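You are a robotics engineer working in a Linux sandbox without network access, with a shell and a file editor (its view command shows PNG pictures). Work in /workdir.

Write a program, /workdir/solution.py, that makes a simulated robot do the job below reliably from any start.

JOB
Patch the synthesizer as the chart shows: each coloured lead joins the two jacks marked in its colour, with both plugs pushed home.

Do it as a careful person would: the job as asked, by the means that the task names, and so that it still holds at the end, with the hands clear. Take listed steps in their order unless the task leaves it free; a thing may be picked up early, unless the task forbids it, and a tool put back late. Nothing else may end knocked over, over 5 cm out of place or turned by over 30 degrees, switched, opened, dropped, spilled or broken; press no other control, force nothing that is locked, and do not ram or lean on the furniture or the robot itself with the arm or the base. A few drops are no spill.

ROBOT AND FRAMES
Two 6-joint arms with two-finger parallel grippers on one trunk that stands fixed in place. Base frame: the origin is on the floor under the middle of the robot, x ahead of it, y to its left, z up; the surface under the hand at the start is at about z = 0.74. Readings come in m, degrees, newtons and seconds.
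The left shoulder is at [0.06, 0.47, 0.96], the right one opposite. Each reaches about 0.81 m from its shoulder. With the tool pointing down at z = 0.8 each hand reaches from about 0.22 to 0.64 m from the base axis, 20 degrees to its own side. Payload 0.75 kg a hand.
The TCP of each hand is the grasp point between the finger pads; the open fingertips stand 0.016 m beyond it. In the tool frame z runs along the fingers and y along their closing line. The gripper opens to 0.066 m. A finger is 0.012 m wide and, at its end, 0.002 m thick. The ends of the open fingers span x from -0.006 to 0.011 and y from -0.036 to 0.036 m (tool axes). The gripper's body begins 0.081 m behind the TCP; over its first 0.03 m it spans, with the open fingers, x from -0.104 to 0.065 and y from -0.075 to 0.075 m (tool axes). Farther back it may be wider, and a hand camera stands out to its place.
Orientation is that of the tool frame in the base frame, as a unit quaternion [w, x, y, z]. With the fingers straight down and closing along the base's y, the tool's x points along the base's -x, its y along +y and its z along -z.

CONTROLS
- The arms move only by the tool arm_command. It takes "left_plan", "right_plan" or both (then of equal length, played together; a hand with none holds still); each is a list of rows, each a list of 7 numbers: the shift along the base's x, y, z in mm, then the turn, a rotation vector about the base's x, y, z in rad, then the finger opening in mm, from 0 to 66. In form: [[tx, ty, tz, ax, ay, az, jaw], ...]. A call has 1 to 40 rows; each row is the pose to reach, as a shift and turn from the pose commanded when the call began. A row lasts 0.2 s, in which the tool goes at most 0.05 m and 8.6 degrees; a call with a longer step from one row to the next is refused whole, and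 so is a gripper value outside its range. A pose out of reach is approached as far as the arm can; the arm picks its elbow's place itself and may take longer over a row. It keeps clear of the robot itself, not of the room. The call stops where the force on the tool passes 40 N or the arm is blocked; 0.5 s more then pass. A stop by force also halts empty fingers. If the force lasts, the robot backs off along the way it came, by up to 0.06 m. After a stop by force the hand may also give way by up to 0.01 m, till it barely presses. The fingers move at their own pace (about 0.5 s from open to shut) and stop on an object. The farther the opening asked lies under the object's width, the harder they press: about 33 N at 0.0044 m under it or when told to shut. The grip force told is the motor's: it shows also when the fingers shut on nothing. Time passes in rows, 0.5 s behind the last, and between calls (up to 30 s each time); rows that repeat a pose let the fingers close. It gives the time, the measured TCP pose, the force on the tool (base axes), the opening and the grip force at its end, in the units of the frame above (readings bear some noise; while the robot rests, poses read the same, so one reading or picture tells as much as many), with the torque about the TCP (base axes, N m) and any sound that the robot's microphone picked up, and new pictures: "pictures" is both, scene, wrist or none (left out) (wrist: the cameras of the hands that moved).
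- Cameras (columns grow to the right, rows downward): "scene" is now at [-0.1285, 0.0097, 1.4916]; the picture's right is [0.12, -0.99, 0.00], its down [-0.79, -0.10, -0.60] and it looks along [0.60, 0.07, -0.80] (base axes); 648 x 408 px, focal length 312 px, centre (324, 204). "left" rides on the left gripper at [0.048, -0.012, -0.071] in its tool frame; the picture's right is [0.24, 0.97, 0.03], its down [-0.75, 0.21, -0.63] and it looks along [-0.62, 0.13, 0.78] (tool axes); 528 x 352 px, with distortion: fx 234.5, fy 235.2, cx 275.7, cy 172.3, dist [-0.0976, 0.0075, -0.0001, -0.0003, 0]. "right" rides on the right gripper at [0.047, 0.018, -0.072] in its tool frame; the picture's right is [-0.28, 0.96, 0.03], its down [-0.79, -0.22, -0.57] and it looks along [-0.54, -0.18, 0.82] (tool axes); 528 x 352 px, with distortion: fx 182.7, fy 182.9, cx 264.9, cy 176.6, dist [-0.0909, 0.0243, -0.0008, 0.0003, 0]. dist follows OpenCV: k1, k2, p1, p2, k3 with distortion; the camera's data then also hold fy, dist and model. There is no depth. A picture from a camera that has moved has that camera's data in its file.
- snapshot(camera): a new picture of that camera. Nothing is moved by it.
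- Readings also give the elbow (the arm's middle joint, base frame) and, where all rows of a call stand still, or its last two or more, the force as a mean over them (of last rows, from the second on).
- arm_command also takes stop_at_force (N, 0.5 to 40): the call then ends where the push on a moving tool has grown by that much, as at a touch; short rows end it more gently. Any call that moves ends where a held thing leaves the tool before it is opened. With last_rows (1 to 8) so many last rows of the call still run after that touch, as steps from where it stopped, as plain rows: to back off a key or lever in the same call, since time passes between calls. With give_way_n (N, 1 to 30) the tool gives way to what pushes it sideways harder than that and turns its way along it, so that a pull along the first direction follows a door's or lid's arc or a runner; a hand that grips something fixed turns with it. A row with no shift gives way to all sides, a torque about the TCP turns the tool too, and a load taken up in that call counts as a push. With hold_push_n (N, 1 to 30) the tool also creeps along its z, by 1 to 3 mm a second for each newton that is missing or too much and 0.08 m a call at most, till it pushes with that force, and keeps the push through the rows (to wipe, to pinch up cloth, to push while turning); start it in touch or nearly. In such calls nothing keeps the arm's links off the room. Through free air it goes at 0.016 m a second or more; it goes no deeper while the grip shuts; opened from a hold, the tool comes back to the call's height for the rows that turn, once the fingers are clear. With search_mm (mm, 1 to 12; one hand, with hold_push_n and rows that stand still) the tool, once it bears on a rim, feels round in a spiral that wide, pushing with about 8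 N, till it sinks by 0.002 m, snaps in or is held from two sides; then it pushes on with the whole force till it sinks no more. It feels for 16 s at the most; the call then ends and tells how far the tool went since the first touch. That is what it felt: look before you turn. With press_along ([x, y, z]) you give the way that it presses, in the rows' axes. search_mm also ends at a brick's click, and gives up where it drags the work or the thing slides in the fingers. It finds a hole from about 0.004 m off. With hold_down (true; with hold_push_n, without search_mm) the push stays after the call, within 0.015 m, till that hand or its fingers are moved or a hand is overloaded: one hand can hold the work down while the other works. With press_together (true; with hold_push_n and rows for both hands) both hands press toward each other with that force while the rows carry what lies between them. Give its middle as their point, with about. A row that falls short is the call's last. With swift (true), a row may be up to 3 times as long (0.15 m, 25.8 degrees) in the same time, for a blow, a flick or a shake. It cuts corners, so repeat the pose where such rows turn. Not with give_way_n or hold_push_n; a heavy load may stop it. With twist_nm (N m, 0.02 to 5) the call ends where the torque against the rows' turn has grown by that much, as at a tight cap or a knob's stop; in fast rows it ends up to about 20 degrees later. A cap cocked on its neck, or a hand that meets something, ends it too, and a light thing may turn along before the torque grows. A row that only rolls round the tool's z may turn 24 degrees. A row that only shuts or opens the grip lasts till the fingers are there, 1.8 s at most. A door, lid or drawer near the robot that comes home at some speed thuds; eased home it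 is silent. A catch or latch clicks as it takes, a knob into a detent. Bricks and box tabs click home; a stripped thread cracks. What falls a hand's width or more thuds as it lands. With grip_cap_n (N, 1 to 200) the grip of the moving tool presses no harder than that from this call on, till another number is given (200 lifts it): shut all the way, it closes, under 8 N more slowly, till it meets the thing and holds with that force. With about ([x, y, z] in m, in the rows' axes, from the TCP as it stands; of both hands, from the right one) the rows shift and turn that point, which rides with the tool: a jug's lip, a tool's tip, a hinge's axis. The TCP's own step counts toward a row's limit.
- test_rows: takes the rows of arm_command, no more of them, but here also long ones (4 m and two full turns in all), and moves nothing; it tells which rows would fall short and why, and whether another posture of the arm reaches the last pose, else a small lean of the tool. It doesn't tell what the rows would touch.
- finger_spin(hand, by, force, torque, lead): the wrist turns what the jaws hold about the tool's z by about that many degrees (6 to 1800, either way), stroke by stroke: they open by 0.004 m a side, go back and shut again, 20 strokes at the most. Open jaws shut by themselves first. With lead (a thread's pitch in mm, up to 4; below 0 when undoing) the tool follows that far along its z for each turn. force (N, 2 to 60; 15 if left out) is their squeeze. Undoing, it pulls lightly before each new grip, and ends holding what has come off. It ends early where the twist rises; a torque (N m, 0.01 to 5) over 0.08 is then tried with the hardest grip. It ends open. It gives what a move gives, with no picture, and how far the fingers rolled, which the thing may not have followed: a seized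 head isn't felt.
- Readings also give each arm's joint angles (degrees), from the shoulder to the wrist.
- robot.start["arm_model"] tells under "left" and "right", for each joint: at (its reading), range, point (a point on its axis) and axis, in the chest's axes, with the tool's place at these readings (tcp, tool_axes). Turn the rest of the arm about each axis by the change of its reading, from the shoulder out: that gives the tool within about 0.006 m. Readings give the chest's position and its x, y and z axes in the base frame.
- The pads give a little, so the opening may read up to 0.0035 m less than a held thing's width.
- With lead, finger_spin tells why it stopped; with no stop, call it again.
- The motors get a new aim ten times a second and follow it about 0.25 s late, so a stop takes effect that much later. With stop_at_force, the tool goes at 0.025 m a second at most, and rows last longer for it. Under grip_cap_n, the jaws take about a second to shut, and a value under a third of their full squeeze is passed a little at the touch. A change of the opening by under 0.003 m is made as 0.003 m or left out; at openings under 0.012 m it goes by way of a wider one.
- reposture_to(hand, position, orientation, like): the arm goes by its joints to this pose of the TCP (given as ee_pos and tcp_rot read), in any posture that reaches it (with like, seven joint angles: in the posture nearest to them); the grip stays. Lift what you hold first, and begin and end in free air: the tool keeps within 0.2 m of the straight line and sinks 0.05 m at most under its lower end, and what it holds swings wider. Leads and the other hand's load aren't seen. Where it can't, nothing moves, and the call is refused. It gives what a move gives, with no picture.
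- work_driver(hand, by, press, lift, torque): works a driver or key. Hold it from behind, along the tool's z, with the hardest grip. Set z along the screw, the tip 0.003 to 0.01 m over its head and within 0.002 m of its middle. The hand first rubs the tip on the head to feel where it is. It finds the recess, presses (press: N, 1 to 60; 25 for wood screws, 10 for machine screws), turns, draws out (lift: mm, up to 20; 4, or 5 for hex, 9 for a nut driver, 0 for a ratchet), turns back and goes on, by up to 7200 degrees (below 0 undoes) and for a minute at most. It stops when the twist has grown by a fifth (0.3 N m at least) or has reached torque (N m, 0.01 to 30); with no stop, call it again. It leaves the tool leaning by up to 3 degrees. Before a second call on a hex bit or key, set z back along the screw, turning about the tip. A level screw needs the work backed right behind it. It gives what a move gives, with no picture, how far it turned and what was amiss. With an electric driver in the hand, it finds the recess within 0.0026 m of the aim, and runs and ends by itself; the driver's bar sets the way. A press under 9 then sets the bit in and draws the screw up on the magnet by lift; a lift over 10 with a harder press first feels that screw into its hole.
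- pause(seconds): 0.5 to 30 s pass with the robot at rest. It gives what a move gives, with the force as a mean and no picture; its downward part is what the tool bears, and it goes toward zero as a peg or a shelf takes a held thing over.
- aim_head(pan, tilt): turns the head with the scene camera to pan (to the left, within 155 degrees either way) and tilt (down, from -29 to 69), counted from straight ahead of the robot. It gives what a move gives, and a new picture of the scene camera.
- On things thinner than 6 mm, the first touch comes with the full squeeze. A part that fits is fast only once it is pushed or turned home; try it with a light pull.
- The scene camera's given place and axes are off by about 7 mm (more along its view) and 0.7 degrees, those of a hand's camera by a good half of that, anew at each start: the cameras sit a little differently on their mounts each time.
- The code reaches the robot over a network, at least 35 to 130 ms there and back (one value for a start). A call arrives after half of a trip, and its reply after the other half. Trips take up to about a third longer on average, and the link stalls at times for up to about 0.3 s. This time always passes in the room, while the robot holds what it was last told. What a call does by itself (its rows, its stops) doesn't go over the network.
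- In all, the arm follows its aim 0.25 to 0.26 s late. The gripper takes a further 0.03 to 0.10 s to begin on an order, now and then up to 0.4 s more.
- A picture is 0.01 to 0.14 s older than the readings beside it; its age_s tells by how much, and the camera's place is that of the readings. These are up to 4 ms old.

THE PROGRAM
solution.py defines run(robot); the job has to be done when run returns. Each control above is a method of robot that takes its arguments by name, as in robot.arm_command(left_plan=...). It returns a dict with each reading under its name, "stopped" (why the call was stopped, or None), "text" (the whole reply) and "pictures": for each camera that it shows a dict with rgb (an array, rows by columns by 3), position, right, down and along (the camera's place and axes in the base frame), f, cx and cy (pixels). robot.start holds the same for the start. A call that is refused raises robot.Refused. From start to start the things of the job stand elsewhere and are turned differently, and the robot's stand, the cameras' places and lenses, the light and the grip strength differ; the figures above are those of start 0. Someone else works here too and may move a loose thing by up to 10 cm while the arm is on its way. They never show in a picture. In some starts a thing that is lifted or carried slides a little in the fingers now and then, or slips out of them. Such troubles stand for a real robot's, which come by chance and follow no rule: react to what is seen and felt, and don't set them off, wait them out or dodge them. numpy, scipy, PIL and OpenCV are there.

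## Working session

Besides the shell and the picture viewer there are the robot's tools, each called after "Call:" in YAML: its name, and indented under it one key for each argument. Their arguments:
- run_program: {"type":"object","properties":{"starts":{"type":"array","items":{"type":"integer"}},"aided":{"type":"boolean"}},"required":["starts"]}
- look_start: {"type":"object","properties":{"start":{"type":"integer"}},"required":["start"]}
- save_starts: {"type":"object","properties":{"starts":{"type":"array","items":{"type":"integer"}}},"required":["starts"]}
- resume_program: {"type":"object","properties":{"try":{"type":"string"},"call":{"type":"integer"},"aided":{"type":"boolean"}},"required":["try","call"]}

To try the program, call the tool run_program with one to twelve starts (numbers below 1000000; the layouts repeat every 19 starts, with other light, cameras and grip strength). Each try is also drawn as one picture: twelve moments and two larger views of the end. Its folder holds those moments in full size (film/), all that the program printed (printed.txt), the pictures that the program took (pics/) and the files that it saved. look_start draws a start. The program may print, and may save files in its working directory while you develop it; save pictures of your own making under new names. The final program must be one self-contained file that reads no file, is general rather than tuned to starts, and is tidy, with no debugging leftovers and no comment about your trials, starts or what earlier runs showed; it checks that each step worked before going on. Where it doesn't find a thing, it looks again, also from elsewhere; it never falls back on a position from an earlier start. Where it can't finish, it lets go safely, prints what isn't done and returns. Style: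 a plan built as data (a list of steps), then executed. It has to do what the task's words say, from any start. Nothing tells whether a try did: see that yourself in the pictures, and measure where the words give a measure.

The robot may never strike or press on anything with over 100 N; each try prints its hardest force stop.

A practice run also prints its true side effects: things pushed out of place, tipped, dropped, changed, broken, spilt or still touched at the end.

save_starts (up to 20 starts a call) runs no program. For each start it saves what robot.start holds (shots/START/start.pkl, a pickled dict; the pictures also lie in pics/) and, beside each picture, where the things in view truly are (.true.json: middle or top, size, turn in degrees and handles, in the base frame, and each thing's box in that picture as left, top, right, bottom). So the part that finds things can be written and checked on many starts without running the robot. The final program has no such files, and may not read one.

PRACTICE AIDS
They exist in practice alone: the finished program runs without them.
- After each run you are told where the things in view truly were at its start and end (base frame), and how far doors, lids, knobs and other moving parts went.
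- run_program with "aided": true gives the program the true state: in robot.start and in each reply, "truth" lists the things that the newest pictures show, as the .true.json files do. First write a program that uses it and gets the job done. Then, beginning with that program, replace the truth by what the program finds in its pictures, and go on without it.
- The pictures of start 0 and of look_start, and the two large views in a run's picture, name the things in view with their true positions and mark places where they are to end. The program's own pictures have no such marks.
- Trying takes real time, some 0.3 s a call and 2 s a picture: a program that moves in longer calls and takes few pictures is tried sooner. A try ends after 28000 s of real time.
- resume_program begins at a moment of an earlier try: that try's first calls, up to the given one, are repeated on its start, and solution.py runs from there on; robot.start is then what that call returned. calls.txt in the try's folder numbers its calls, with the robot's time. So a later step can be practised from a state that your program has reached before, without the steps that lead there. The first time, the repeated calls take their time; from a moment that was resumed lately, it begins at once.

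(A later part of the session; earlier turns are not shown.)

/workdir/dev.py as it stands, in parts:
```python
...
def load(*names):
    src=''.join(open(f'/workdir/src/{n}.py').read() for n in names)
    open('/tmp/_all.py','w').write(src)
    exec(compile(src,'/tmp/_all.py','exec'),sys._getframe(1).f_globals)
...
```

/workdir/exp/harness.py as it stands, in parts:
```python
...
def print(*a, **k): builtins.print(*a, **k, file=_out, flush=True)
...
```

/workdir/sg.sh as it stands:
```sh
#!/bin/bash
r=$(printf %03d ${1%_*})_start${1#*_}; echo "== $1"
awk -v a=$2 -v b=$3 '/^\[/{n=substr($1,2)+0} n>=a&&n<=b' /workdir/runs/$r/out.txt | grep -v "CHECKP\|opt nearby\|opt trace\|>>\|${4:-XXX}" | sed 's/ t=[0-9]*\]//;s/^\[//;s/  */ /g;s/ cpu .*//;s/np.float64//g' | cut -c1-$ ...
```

View /workdir/v/a.png

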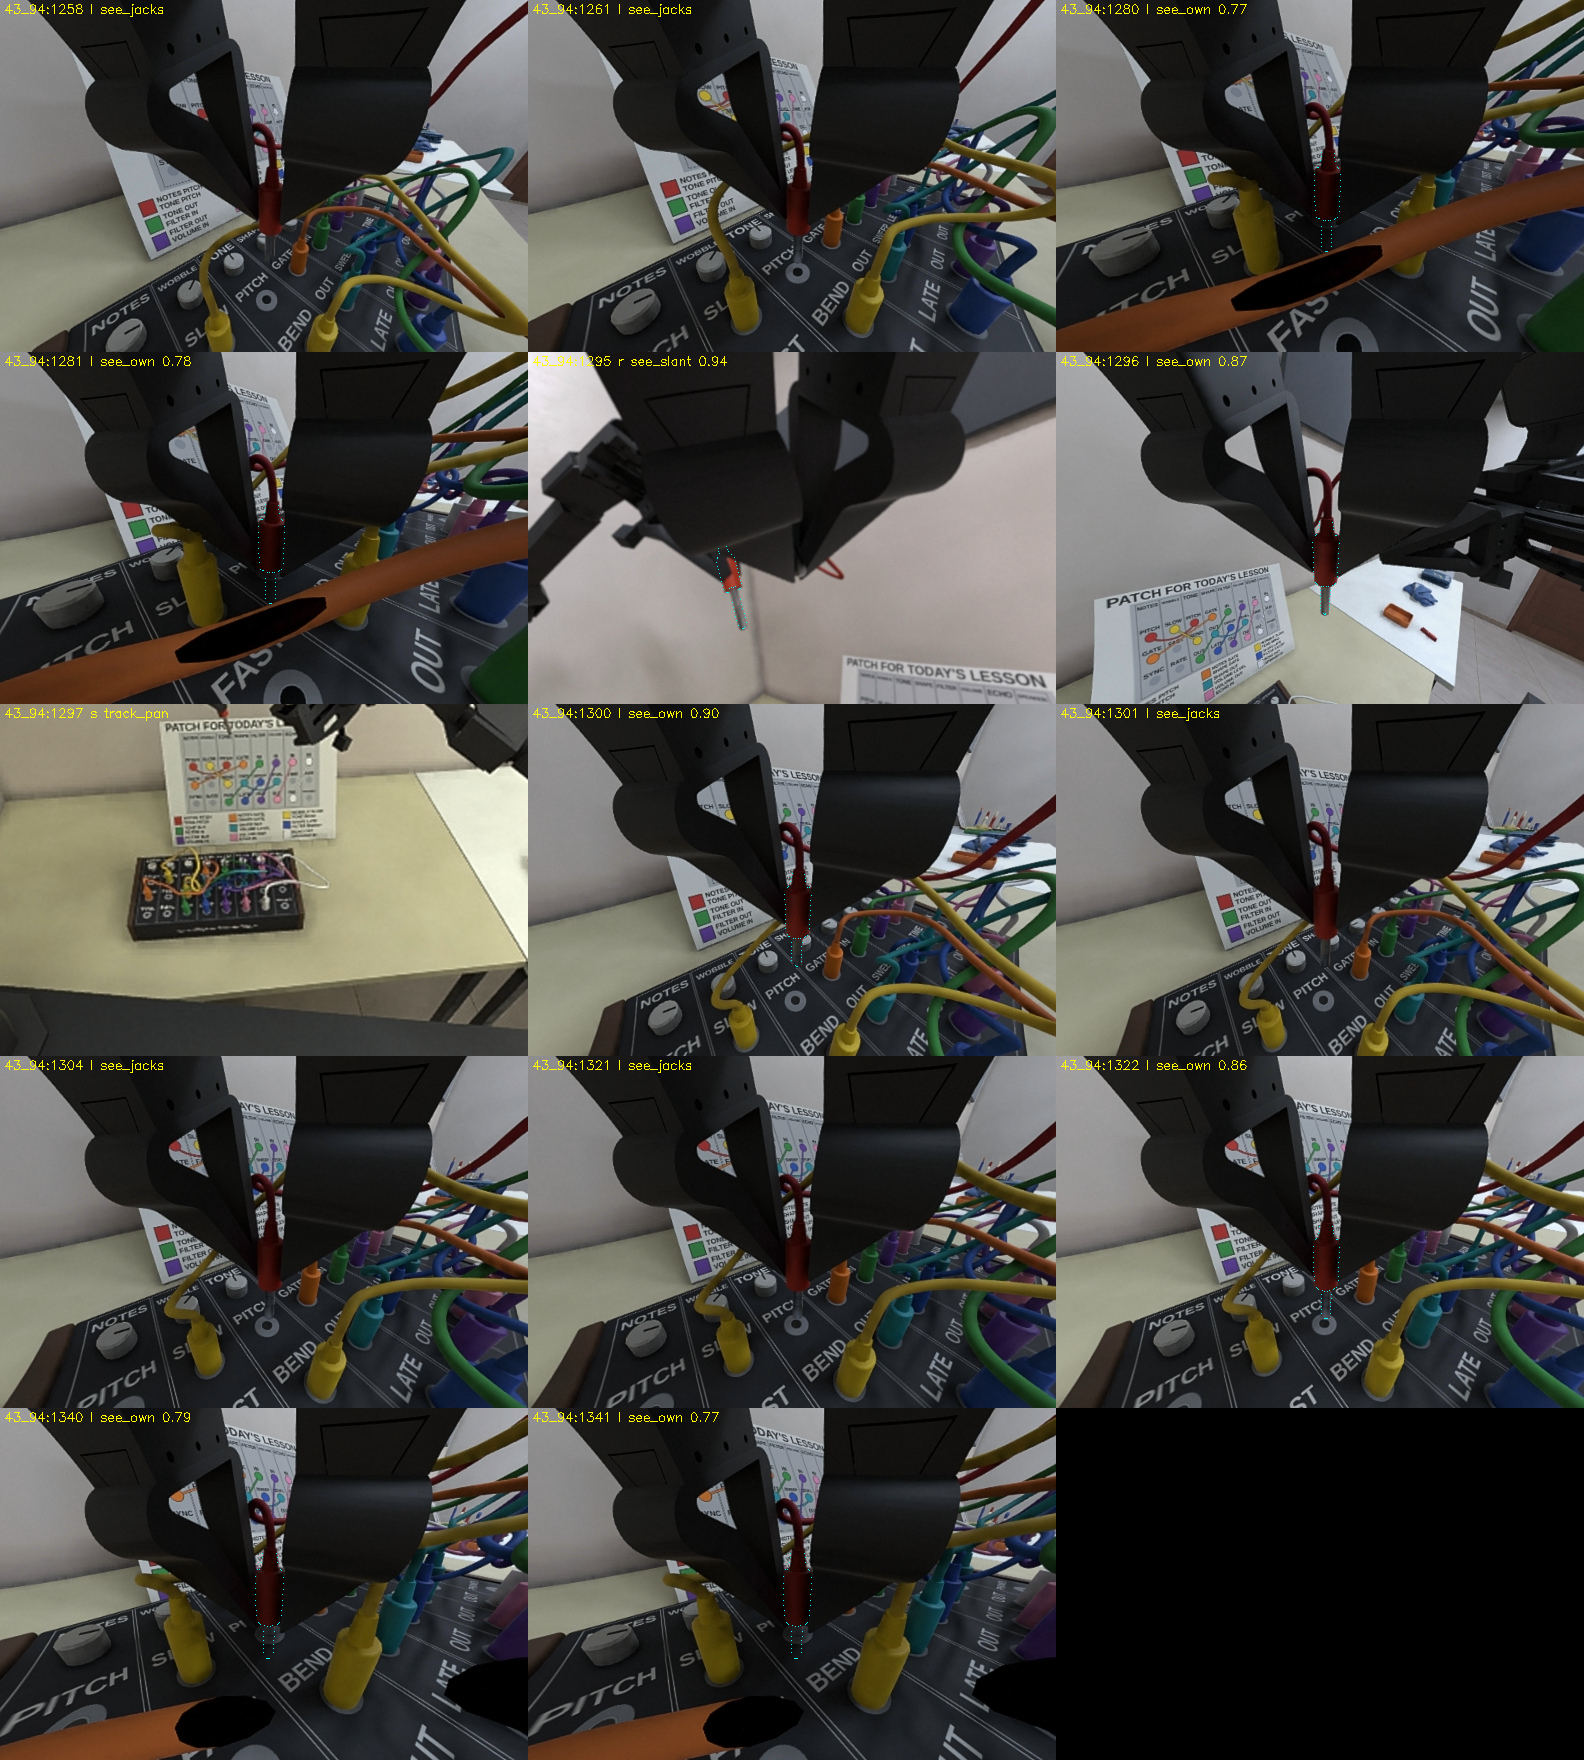

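```bash
cd /workdir && W=110 ./sg.sh 43_82 306 446 "mv \|opt \|fit \|@ dry\|rings\|@ deep" | sed 's/lean [-0-9.]* [-0-9.]*//;s/\(\.[0-9]\)[0-9]*/\1/g'; python vw.py 4 0.75 43_82:314,330-336,396,411-416,458,492
```

```text
== 43_82
306 held see_slant 7.3 0.7 24.9 lat -0.5 slid 0.0 0.8
306 slant held 7.3 0.7 24.9 phi 22.5 1.0
306 TAKE_CABLE right pink
308 trace 0.8 16.7 18.9 11.5
310 trace 0.9 -18.6 9.5 3.1
312 grip l 0 2.0 F -8 12 0
312 closed held 1.8 -0.0 5.4 phi 73.0
312 PLUG_IN right pink 6
316 held firm 6.9 0.6 25.7 lat 0.1 slid 0.1 0.7
320 aim held 6.9 0.6 25.7 phi 22.5 fix 0.4 0.0 0.2 tip -0.2 -1.5 8.2
326 @ dip 1.7 -0.2 2.1 F 2 2 3
327 @ press 6.0 () 0.1 -0.8 -0.3  F -0 -0 3
328 @ press 9.0 () -1.5 0.8 -7.6  F 3 4 4
329 @ press 14.0 () -1.1 0.4 -16.1  F -4 -3 13
330 @ press 14.0 (0.0,) 1.4 0.2 -18.5  F -1 -3 18
331 @ press 14.0 (0.0,) 1.5 0.2 -18.5  F -6 -6 19
332 @ press 18.0 (0.0,) 1.9 -0.0 -19.3  F 4 3 25
333 @ press 22.0 (0.0,) 1.9 -0.0 -19.4  F -6 -6 27
334 @ press 25.6 ((0.0),) 1.2 -0.1 -21.8  F -9 -8 30
335 @ press 25.6 ((0.0),) 1.7 -0.0 -24.1  F -5 -4 30
336 @ press 25.6 ((0.0),) 1.6 -0.2 -24.8  F -8 -7 30
337 @ press 25.9 ((0.0),) 2.0 -0.3 -26.4  F -8 -7 28
338 @ press 27.5 ((0.0),) 2.0 0.1 -29.0  F -7 -6 29
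339 @ press 27.5 ((0.0),) 2.3 -0.1 -30.2  F -8 -7 31
340 @ press 27.0 ((0.0),) 2.3 -0.3 -31.1  F -8 -8 30
341 @ press 27.0 ((0.0),) 2.7 -0.4 -31.8  F -6 -5 33
342 @ press 25.2 ((0.0),) 3.0 -0.5 -32.0  F -6 -5 28
343 @ press 27.5 ((0.0),) 3.0 -0.4 -32.8  F -7 -6 31
344 @ press 26.8 ((0.0),) 3.1 -0.6 -33.0  F -4 -3 31
345 @ press 27.1 (0.0,) 3.1 -0.4 -33.2  F -6 -5 30
346 @ press 0.0 () 2.9 0.3 -32.4  F -3 -2 0
347 @ standing 0.8 0.8 7.8 0.7
NOT SNAPPED
348 @ standing 0.7 0.8 7.8 0.7
349 grip r 23 22.8 F -4 -0 -0
351 grip r 0 13.2 F -1 -0 -0
351 closed held 6.8 0.0 22.0 phi 22.5
352 @ press -10 (0.0,) 1.0 0.1 -22.0  F -9 -7 -7
353 @ press -13 (0.0,) 1.3 0.1 -20.6  F -9 -6 -16
354 @ press -16 (0.0,) 2.4 0.1 -14.4  F -12 -9 -13
355 @ press -19 (0.0,) 4.5 -0.2 -6.9  F -10 -7 -16
356 pulled True
358 grip l 36.0 36.0 F 7 -8 -2
363 SHOW_PLUG right pink
366 held see_slant 11.0 0.2 24.5 lat 0.2 slid 4.1 0.8
366 slant held 11.0 0.2 24.5 phi 29.9 1.0
Trouble: the pink plug does not go home
366 RECOVER
366 TAKE_CABLE right pink
368 trace 0.9 10.6 10.8 5.6
370 trace 0.9 -19.2 12.8 5.0
372 grip l 0 1.8 F -7 11 1
372 closed held 3.6 -0.0 5.0 phi 72.7
372 PLUG_IN right pink 6
376 held firm 11.6 0.3 23.8 lat -0.1 slid 0.3 0.8
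396 @ brushed 23.0 2.0
398 held firm 11.9 0.9 23.2 lat 0.6 slid 0.1 0.8
398 aim held 11.6 0.3 23.8 phi 29.9 fix 0.7 0.2 0.1 tip 2.5 0.5 7.8
404 @ dip 2.6 -0.7 1.4 F 2 1 2
405 @ press 6.0 () 0.8 -0.7 -1.7  F 0 0 2
406 @ press 9.0 () -1.1 -0.2 -10.8  F -0 -0 6
407 @ press 14.0 () -0.8 -0.4 -18.9  F 3 2 16
408 @ press 14.0 (0.0,) 0.4 -0.6 -20.4  F 1 -1 20
409 @ press 18.0 (0.0,) 0.7 -0.7 -20.7  F -10 -9 23
410 @ press 22.0 (0.0,) 0.8 -0.6 -25.9  F -9 -7 25
411 @ press 22.0 (0.0,) 0.9 -0.7 -27.2  F -2 -3 31
412 @ press 23.0 ((0.0),) 0.9 -0.6 -27.2  F -12 -10 30
413 @ press 21.1 ((0.0),) 1.1 -0.6 -27.8  F -9 -8 26
414 @ press 24.4 ((0.0),) 1.1 -0.6 -29.8  F -10 -9 29
415 @ press 24.4 ((0.0),) 1.1 -0.7 -31.7  F -13 -10 31
416 @ press 21.4 ((0.0),) 1.8 -0.7 -32.3  F -10 -8 27
417 @ press 23.6 (0.0,) 2.1 -0.6 -33.5  F -10 -7 29
418 @ press 24.2 (0.0,) 2.4 -0.6 -34.6  F -7 -6 29
419 @ press 26.0 (0.0,) 2.5 -0.8 -35.6  F -7 -6 30
420 @ press 26.1 (0.0,) 2.7 -0.6 -36.3  F -11 -9 31
421 @ press 0.0 () 2.5 -0.2 -35.5  F 5 4 -4
422 @ standing -0.2 0.4 3.0 0.6
NOT SNAPPED
423 @ standing -0.1 0.5 2.9 0.6
424 grip r 23 23.2 F 4 3 0
426 grip r 0 13.2 F 12 11 -3
426 closed held 11.8 0.0 21.6 phi 30.4
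427 @ press -10 (0.0,) 0.4 -0.4 -27.1  F -5 -3 -10
428 @ press -13 (0.0,) 0.6 -0.4 -24.6  F -7 -4 -14
429 @ press -16 (0.0,) 0.7 -0.3 -21.4  F -9 -8 -13
430 @ press -19 (0.0,) 1.0 -0.4 -19.0  F -6 -5 -15
431 @ press -22 (0.0,) 2.2 -0.5 -14.0  F -9 -6 -16
432 @ press -25 (0.0,) 4.3 -0.8 -9.0  F -2 -2 -18
433 pulled True
Trouble: a move was stopped: stopped in row 7 (right hand): the force on the tool passed its limit at 40 N (th
434 RECOVER
435 grip l 36.0 35.8 F 0 0 1
Trouble: a move was stopped: stopped in row 4 (right hand): the force on the tool passed its limit at 40 N (th
439 TAKE_CABLE right pink
Trouble: a move was stopped: stopped in row 7 (right hand): the force on the tool passed its limit at 40 N (th
440 RECOVER
446 TAKE_CABLE right pinkTraceback (most recent call last):
  File "/workdir/vw.py", line 27, in <module>
    grid(ims,cols)
    ~~~~^^^^^^^^^^
  File "/workdir/dev.py", line 43, in grid
    save(name,np.vstack([np.hstack(ims[i:i+cols]) for i in range(0,len(ims),cols)]))
              ~~~~~~~~~^^^^^^^^^^^^^^^^^^^^^^^^^^^^^^^^^^^^^^^^^^^^^^^^^^^^^^^^^^^^
    return _nx.concatenate(arrs, 0, dtype=dtype, casting=casting)
           ~~~~~~~~~~~~~~~^^^^^^^^^^^^^^^^^^^^^^^^^^^^^^^^^^^^^^^
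ValueError: need at least one array to concatenate
```

View /workdir/v/a.png

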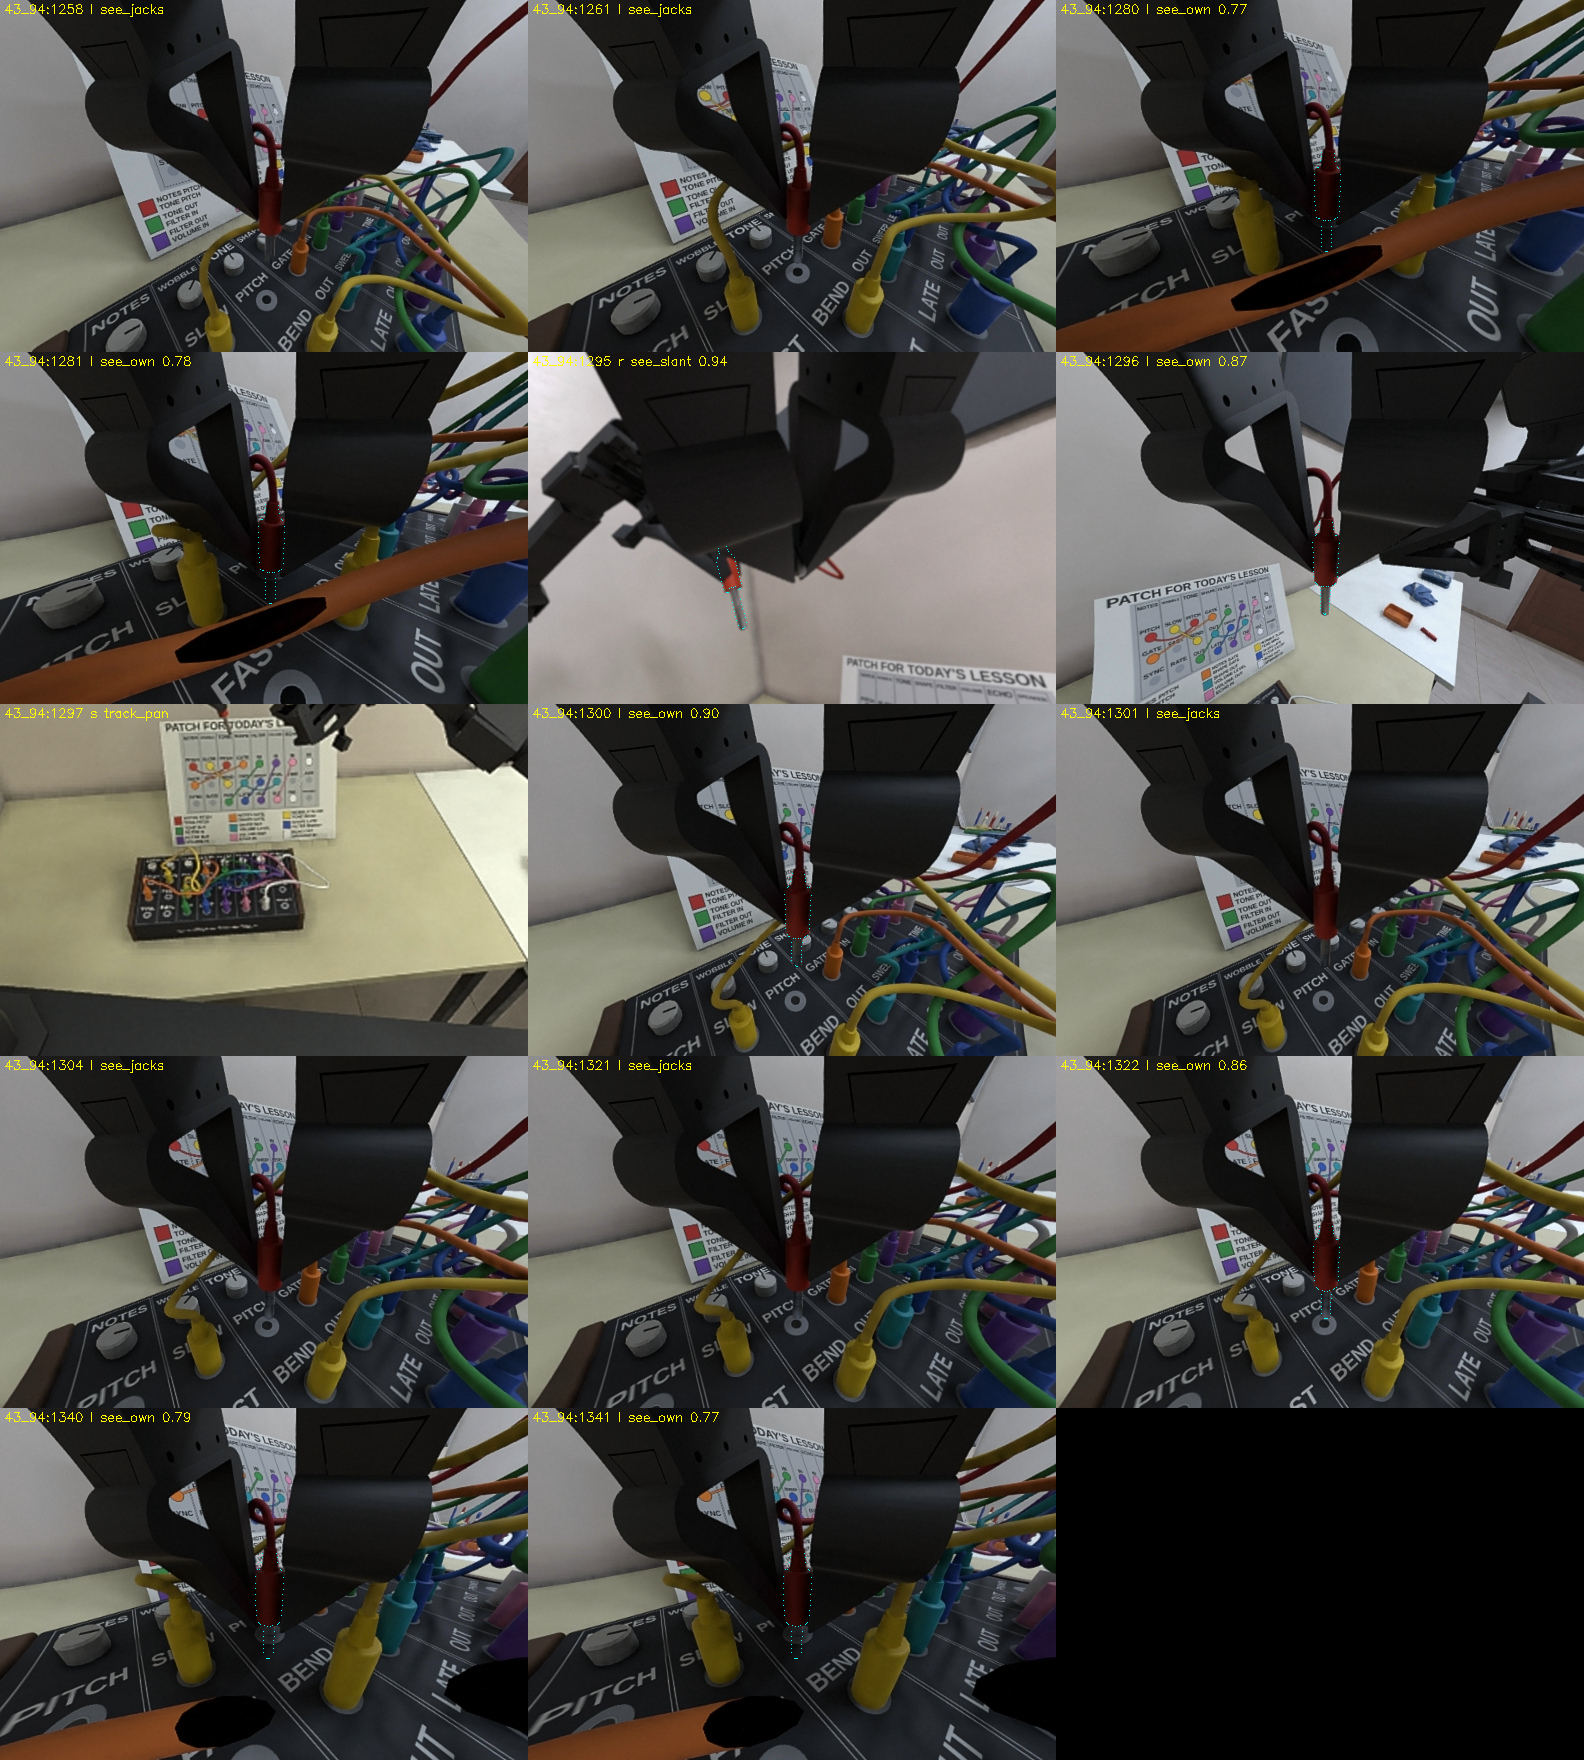

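```bash
cd /workdir && cat > ps.py <<'E'
import re,sys,glob
for d in sorted(glob.glob('runs/%03d_*'%int(sys.argv[1]))):
    out=[];n=0
    for l in open(d+'/out.txt'):
        if 'PLUG_IN' in l: n=0;hand=l.split()[3][0];done=False
        m=re.search(r'@ press (\S+) \(.*\) (SNAP)? *(\S+) (\S+) (\S+) lean .* F (\S+) (\S+) (\S+)',l)
        if m and not done:
            n+=1
            if m[2]: out.append('%s%.0f/%.0f/%d'%(hand*(hand=='r'),float(m[1]),-float(m[5]),n));done=True
        if 'NOT SNAPPED' in l: out.append('X')
    print(d[-2:],' '.join(out))
E
python ps.py 43; for s in 76 78 80 81 82 83 85 87 90 92 94; do python - $s <<'E'
import pickle,sys,numpy as np
L=pickle.load(open('/workdir/runs/043_start%s/log.pkl'%sys.argv[1],'rb'))
print(sys.argv[1],[(round(np.median([l[3][h+'_grip_force'] for l in L if 0.011<l[3].get(h+'_opening',0)<0.014 ]),1),round(1e3*np.median([l[3][h+'_opening'] for l in L if 0.011<l[3].get(h+'_opening',0)<0.014 ]),1)) for h in ('left','right')].__repr__().replace('np.float64',''),end='; ')
E
done; echo; W=110 ./sg.sh 43_80 865 994 "mv \|opt \|fit \|@ dry\|rings\|@ deep" | sed 's/lean [-0-9.]* [-0-9.]*//;s/\(\.[0-9]\)[0-9]*/\1/g'
```

```text
76 r21/30/7 r22/28/6 14/29/5 18/28/6 14/28/4 22/29/9 14/29/8 14/30/6 14/30/5 14/29/5 26/31/8 14/30/5 14/30/7 18/29/6 18/30/7 14/30/5 14/29/6 22/30/9
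78 14/33/6 14/33/6 18/32/6 14/32/6 14/32/6 14/33/5 18/33/8 14/33/6 29/34/14 14/31/5 14/32/6 14/32/5 14/32/5 14/32/5 14/32/6 14/31/5 14/31/5 14/31/7
80 r14/32/8 r14/32/5 r14/32/7 r26/33/12 r14/31/5 r22/33/13 14/31/7 14/32/5 30/31/13 14/32/5 X
81 r14/28/5 r14/29/6 18/28/5 14/28/4 14/28/4 18/29/6 14/28/5 14/29/4 14/28/5 14/28/5 14/27/4 14/28/5 18/29/8 14/28/5 22/29/7 22/29/10 14/29/9 14/28/5
82 r14/31/6 r14/28/5 r14/30/5 X X
83 r18/29/7 r14/30/5 14/31/8 14/30/4 14/30/4 21/32/6 14/31/6 14/32/7 18/29/7 18/31/6 14/32/8 14/31/6 14/30/5 14/31/8 14/31/5 14/29/6 30/32/13 14/29/7
85 r14/29/4 r14/31/5 14/29/6 14/30/6 14/27/4 14/30/4 14/29/5 22/33/8 14/28/6 14/28/5 25/31/9 14/29/5 18/29/6 14/29/5 22/29/8 14/29/5 14/27/5 14/29/6
87 r14/30/5 r18/30/8 14/31/6 14/32/6 18/31/6 14/32/6 14/32/6 14/31/5 22/32/9 14/30/6 14/31/5 14/31/6 14/32/6 14/30/6 18/30/7 14/31/5 26/31/11 14/31/5
89 
90 r18/29/6 r14/28/5 r14/30/4 r25/30/10 r14/30/6 r24/31/8 23/31/8 14/30/4 22/28/7 18/31/6 14/29/5 14/30/5 14/30/4 14/30/5 18/30/7 14/30/6 14/31/7 18/30/7
92 r14/29/6 r22/31/7 r26/36/9 r27/30/15 14/31/5 14/30/5 14/31/5 14/29/5 18/29/7 14/32/5 14/31/5 14/30/5 14/32/5 14/30/5 14/31/6 14/28/7 26/30/10 14/28/5
94 14/29/4 14/30/8 18/32/7 18/30/5 14/28/4 14/28/4 14/29/5 14/29/5 26/31/9 14/28/5 18/32/7 14/30/5 14/30/5 14/29/6 18/30/8 18/30/9 X X
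76 [((33.0), (12.3)), ((33.0), (12.3))]; 78 [((33.0), (13.7)), ((nan), (nan))]; 80 [((26.0), (13.7)), ((25.9), (13.7))]; 81 [((33.0), (11.7)), ((33.0), (11.7))]; 82 [((nan), (nan)), ((33.0), (13.2))]; 83 [((31.0), (12.9)), ((31.1), (12.9))]; 85 [((25.0), (12.2)), ((24.9), (12.2))]; 87 [((33.0), (13.5)), ((33.1), (13.5))]; 90 [((33.0), (12.2)), ((33.0), (12.2))]; 92 [((31.0), (12.6)), ((31.0), (12.6))]; 94 [((31.0), (12.2)), ((0.0), (12.0))]; 
== 43_80
865 grip r 0 5.5 F -4 -7 3
865 closed held -16.6 -0.0 3.5 phi 74.7
865 PLUG_IN left green 4
871 held firm 7.8 1.7 22.2 lat 1.0 slid 0.3 0.7
891 @ brushed 14.0 1.5
893 held firm 10.1 0.1 21.2 lat -1.0 slid 1.7 0.7
909 @ brushed 23.0 1.5
911 held firm 10.0 0.8 20.8 lat 0.1 slid 1.4 0.8
911 aim held 7.8 1.7 22.2 phi 28.2 fix -0.5 0.5 0.3 tip -3.7 -0.2 3.2
917 @ dip 1.9 0.9 3.3 F 2 -2 2
918 @ press 6.0 () 0.9 0.8 0.9  F -4 4 3
919 @ press 9.0 () 0.8 0.9 0.9  F -1 3 10
921 @ press 12.0 () 1.0 0.9 1.0  F -4 4 14
922 held firm 10.4 -0.3 21.1 lat -1.5 slid 1.9 0.8
926 SHOW_PLUG left green
929 held see_slant 8.0 0.5 22.3 lat -0.7 slid 0.3 0.9
929 slant held 8.0 0.5 22.3 phi 35.1 0.7
Trouble: the green plug does not find its jack
929 RECOVER
929 PLUG_IN left green 4
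933 held firm 9.7 1.2 21.8 lat 0.2 slid 1.3 0.8
953 @ brushed 23.0 2.0
955 held firm 10.9 1.0 20.0 lat -0.3 slid 0.3 0.8
955 aim held 9.7 1.2 21.8 phi 35.1 fix -0.2 0.4 -0.2 tip -3.8 -0.2 1.8
961 @ dip 1.7 0.7 5.5 F 2 -2 3
962 @ press 6.0 () -2.4 -1.1 0.7  F 2 -3 2
963 @ press 9.0 () 0.2 -0.3 -0.4  F -9 8 13
965 @ press 12.0 () 1.7 -0.8 -0.4  F -5 5 18
966 held firm 11.0 0.7 21.2 lat -0.3 slid 1.0 0.7
969 @ dip 1.5 1.0 5.6 F 2 -2 2
970 @ press 6.0 () -1.1 1.4 2.3  F 1 -0 2
971 @ press 9.0 () -4.4 0.1 -12.5  F 0 -0 5
972 @ press 14.0 () -3.1 0.6 -22.6  F 2 -2 17
973 @ press 14.0 (0.0,) -2.3 0.7 -26.9  F -3 5 20
974 @ press 14.0 (0.0,) -1.9 1.0 -28.1  F 3 1 24
975 @ press 18.0 (0.0,) -1.6 0.9 -28.3  F -13 13 26
976 @ press 18.1 ((0.0),) -1.2 0.4 -29.5  F 5 -4 18
977 @ press 19.0 ((0.0),) -1.1 0.4 -29.9  F 4 -5 19
978 @ press 0.0 () -0.6 0.6 -30.0  F -14 14 4
979 @ standing -0.1 0.3 -0.2 0.7
NOT SNAPPED
980 @ standing -0.1 0.4 0.3 0.7
981 grip l 23 22.2 F -6 6 3
983 grip l 0 13.7 F 9 -9 0
983 closed held 12.0 0.0 23.3 phi 35.2
984 @ press -10 (0.0,) 0.7 -0.3 -28.4  F -10 8 -8
985 @ press -13 (0.0,) 2.1 -0.1 -19.0  F -15 13 -6
986 @ press -16 (0.0,) 16.6 8.2 26.3  F -12 9 -0
987 pulled True
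991 SHOW_PLUG left green
994 held see_slant 12.4 0.5 20.2 lat -0.6 slid 1.5 0.9
994 slant held 12.4 0.5 20.2 phi 44.9 0.6
Trouble: the green plug does not go home
994 RECOVER
 File "solution.py", line 2404, in main
 carry_out(rig, step)
 File "solution.py", line 2234, in carry_out
 action, *arguments = advance(rig, step, worker, jacks, failures)
 File "solution.py", line 2393, in advance
 checkpoint((rig, PLAN)); return _advance(rig, step, *a)
 File "solution.py", line 2280, in checkpoint
 File "solution.py", line 2278, in _dumps
 b = io.BytesIO(); _Pickler(b).dump(o); return zlib.compress(b.getvalue(), 1)
 File "solution.py", line 2273, in persistent_id
 if isinstance(o, Hold): return next(n for n in ("BY_PIN", "BY_BODY", "READY", "BY_CABLE") if globals()[n] is 
StopIteration
numpy/_core/fromnumeric.py:3860: RuntimeWarning: Mean of empty slice.
  return _methods._mean(a, axis=axis, dtype=dtype,
numpy/_core/_methods.py:144: RuntimeWarning: invalid value encountered in scalar divide
  ret = ret.dtype.type(ret / rcount)
numpy/_core/fromnumeric.py:3860: RuntimeWarning: Mean of empty slice.
  return _methods._mean(a, axis=axis, dtype=dtype,
numpy/_core/_methods.py:144: RuntimeWarning: invalid value encountered in scalar divide
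  ret = ret.dtype.type(ret / rcount)
```

```bash
cd /workdir && for s in 78 81 85 92; do echo -n "$s: "; grep -A3 "grip . 23 " runs/043_start$s/out.txt | grep "@ standing" | awk '{printf "%s%s ", $7, ($7>1.4? "@" substr($1,2):"")}'; echo; done; W=110 ./sg.sh 43_78 662 680 "mv \|opt \|fit \|@ dry\|rings\|@ deep" | sed 's/\(\.[0-9]\)[0-9]*/\1/g';W=110 ./sg.sh 43_85 822 836 "mv \|opt \|fit \|@ dry\|rings\|@ deep" | sed 's/\(\.[0-9]\)[0-9]*/\1/g'; python vw.py 3 1 43_78:678-680 43_85:834-836 43_81:1125-1127
```

```text
78: -1.8 -2.3 0.4 0.1 -0.1 -0.8 -0.2 -0.5 -2.1 -2.1 0.4 -0.1 0.6 0.2 -0.1 0.5 3.1@1203 1.2 
81: 0.0 0.1 -0.9 0.3 0.1 0.6 0.1 -1.6 0.7 0.2 0.9 0.1 0.6 0.3 1.2 -0.3 -0.4 0.2 
85: -0.3 -2.1 -1.8 -0.5 -0.7 -0.7 -0.4 -0.4 -1.7 -1.9 -2.1 -0.3 0.1 -1.6 0.3 -0.7 -1.6 -0.0 
92: 0.4 0.9 0.3 3.1@360 0.4 0.1 0.0 1.1 0.6 -0.6 0.6 -1.0 0.2 0.2 -0.1 1.9@1191 0.7 0.8 
== 43_78
662 @ press 6.0 () -0.7 -0.2 -2.2 lean 0.4 0.2 F -0 -0 3
663 @ press 9.0 () -2.6 -0.6 -10.5 lean -0.3 -0.0 F 1 -0 5
664 @ press 14.0 () -1.6 0.3 -18.3 lean 0.2 0.3 F 2 -3 15
665 @ press 14.0 (0.0,) -0.9 0.8 -20.1 lean 0.2 0.3 F -1 1 19
666 @ press 18.0 (0.0,) -0.1 0.8 -21.4 lean 0.6 0.3 F -2 3 23
667 @ press 22.0 (0.0,) 1.1 0.4 -22.1 lean 0.7 0.3 F -6 6 27
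668 @ press 25.7 ((0.0),) 0.8 0.6 -24.5 lean 0.7 0.3 F 4 -4 28
669 @ press 25.7 ((0.0),) 0.7 0.7 -26.5 lean 0.7 0.4 F 4 -6 30
670 @ press 25.7 ((0.0),) 0.5 0.6 -27.3 lean 0.6 0.3 F -1 2 29
671 @ press 28.3 ((0.0),) 0.7 0.7 -30.3 lean 0.6 0.5 F -1 2 30
672 @ press 28.3 ((0.0),) 0.9 0.7 -31.0 lean 0.6 0.6 F 4 -3 34
673 @ press 26.4 ((0.0),) 1.2 0.7 -31.2 lean 0.8 0.5 F -1 1 33
674 @ press 25.2 ((0.0),) 0.6 0.8 -32.0 lean 0.4 0.7 F 8 -8 25
675 @ press 29.2 ((0.0),) SNAP 0.5 0.8 -33.7 lean 0.5 0.7 F 6 -6 25
676 @ press 0.0 () SNAP 0.3 0.7 -33.5 lean 0.5 0.5 F 1 -2 0
677 @ standing False 0.2
678 grip l 23 23.4 F -0 -0 0
679 @ standing -0.1 0.1 -2.1 0.3
== 43_85
822 @ dip 1.9 -0.5 2.7 F 0 -1 4
823 @ press 6.0 () 0.4 -0.5 0.4 lean -0.1 -0.2 F 0 -2 3
824 @ press 9.0 () -2.1 0.6 -9.6 lean -1.0 -0.1 F -7 6 5
825 @ press 14.0 () -1.7 1.2 -17.3 lean -0.8 -0.2 F 3 -2 17
826 @ press 14.0 (0.0,) 0.1 0.8 -18.9 lean -0.3 -0.2 F -0 1 21
827 @ press 18.0 (0.0,) 0.8 0.6 -19.6 lean -0.0 -0.2 F -3 5 23
828 @ press 22.0 (0.0,) 0.8 1.0 -21.3 lean -0.0 -0.2 F -7 7 27
829 @ press 24.9 ((0.0),) 0.3 0.7 -26.3 lean -0.4 -0.3 F -7 7 26
830 @ press 24.9 ((0.0),) 0.4 1.0 -29.9 lean -0.3 -0.3 F 2 0 29
831 @ press 24.9 ((0.0),) SNAP 0.4 0.8 -31.2 lean -0.3 -0.4 F -2 3 32
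832 @ press 0.0 () SNAP 0.6 0.3 -31.5 lean -0.3 -0.2 F 3 -2 3
833 @ standing 0.3 0.2 1.4 0.6
834 grip l 23 23.0 F 8 -6 -1
835 @ standing 0.1 0.2 -2.1 0.5
```

View /workdir/v/a.png

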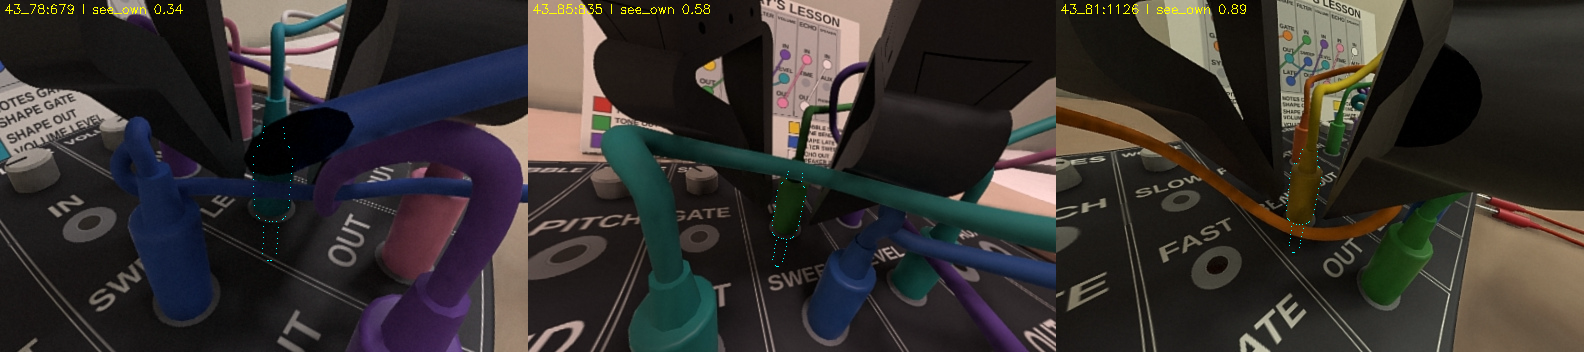

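```bash
cd /workdir && cat > pt.py <<'E'
import re,sys,glob
for spec in sys.argv[1:]:
    d='runs/%03d_start%s'%(int(spec.split('_')[0]),spec.split('_')[1]);row='';print(spec)
    for l in open(d+'/out.txt'):
        if 'PLUG_IN' in l:
            if row: print(row)
            row=' '.join(l.split()[3:6])[0]+' '+' '.join(l.split()[4:6])+':'
        m=re.search(r'aim held .* phi (\S+)',l)
        if m: row+=' phi%.0f'%float(m[1])
        m=re.search(r'@ press (\S+) \(.*\) (SNAP)? *(\S+) (\S+) (\S+) lean .* F (\S+) (\S+) (\S+)',l)
        if m and float(m[1])>10: row+=' %.0f(%+.0f)%s%s'%(-float(m[5]),float(m[3]),m[8],'*'*bool(m[2]))
        m=re.search(r'@ standing \S+ \S+ (\S+) ',l)
        if m and '*' not in row: row+=' [h %s]'%m[1]
        if 'NOT SNAPPED' in l: row+=' X'
    print(row)
E
python pt.py 43_87 43_92
```

```text
43_87
r white 22: phi21 18(-2)13 25(-2)13 30(-1)18*
r white 7: phi23 12(-3)9 18(-3)19 18(-2)22 22(-2)21 28(-2)17 30(-1)24*
l pink 6: phi25 21(-0)16 26(-0)16 29(-0)16 31(+0)20*
l pink 21: phi22 20(-1)17 25(+0)18 30(+0)17 32(+0)23*
l purple 5: phi23 18(-1)13 20(+0)17 26(-0)18 31(+0)22*
l purple 20: phi20 20(-0)16 26(+0)16 31(+1)17 32(+1)20*
l blue 12: phi23 19(-1)16 22(-0)17 27(+0)18 32(+0)18*
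l blue 19: phi22 19(-1)15 26(-1)11 31(-1)14*
l teal 13: phi24 18(-1)12 21(-0)17 24(+0)20 25(+1)22 27(+1)23 30(+1)27 32(+0)29*
l teal 11: phi24 10(-3)13 17(-2)14 24(-1)15 30(-1)18*
l green 4: phi23 19(-1)16 24(-0)14 31(-0)16*
l green 18: phi19 13(-2)11 19(-2)15 25(-1)14 31(-1)16*
l orange 3: phi22 19(-1)14 25(-0)14 30(-0)14 32(+0)19*
l orange 8: phi21 16(-2)11 21(-2)14 26(-1)14 30(-1)15*
l yellow 10: phi23 17(-2)14 20(-2)20 22(-0)19 25(-0)20 30(-0)20*
l yellow 1: phi23 19(-2)13 26(-1)13 31(-1)15*
l red 2: phi22 8(-4)6 12(-2)15 18(-1)12 19(-0)19 20(-0)20 22(-0)25 25(-0)28 29(+0)29 31(+0)28*
l red 0: phi22 20(-2)13 29(-2)13 31(-1)23*
43_92
r white 22: phi22 14(-2)10 19(-1)16 24(-2)14 29(-1)18*
r white 7: phi21 17(-2)14 18(-1)16 20(+0)22 24(-1)20 31(-2)23*
r pink 21: phi22 17(-2)12 20(+0)21 20(+0)20 20(+0)23 22(+0)28 29(-1)25 36(-2)28*
r pink 6: phi26 -1(+2)13 15(+0)16 17(+1)18 18(+1)18 20(+2)21 21(+2)26 23(+2)30 25(+2)31 27(+2)33 29(+2)32 30(+2)34*
l purple 5: phi26 20(-2)15 27(-2)16 31(-1)18*
l purple 20: phi20 18(-2)14 25(-2)15 30(-1)19*
l blue 12: phi23 19(-1)14 28(-0)13 31(-0)20*
l blue 19: phi22 18(-1)13 23(-1)15 29(-1)14*
l teal 13: phi23 19(-1)17 20(-0)18 24(+0)20 26(+0)23 29(-0)21*
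l teal 11: phi23 19(-2)12 29(-2)14 32(-2)16*
l green 4: phi24 20(+0)15 29(+0)12 31(+0)16*
l green 18: phi24 18(-2)14 26(-2)13 30(-1)20*
l orange 3: phi23 18(-1)11 25(-0)14 32(-0)12*
l orange 8: phi20 18(-2)13 26(-2)14 30(-1)21*
l yellow 10: phi24 16(-2)13 21(-1)16 26(-1)14 31(-1)17*
l yellow 1: phi24 13(-2)9 19(-1)19 23(+0)19 26(-0)19 28(-0)19*
l red 2: phi22 14(-2)8 19(-1)18 20(+0)22 20(+0)24 25(-0)25 27(+0)27 28(-0)26 30(+0)30*
l red 0: phi23 15(-2)9 22(-1)15 28(-1)16*
```

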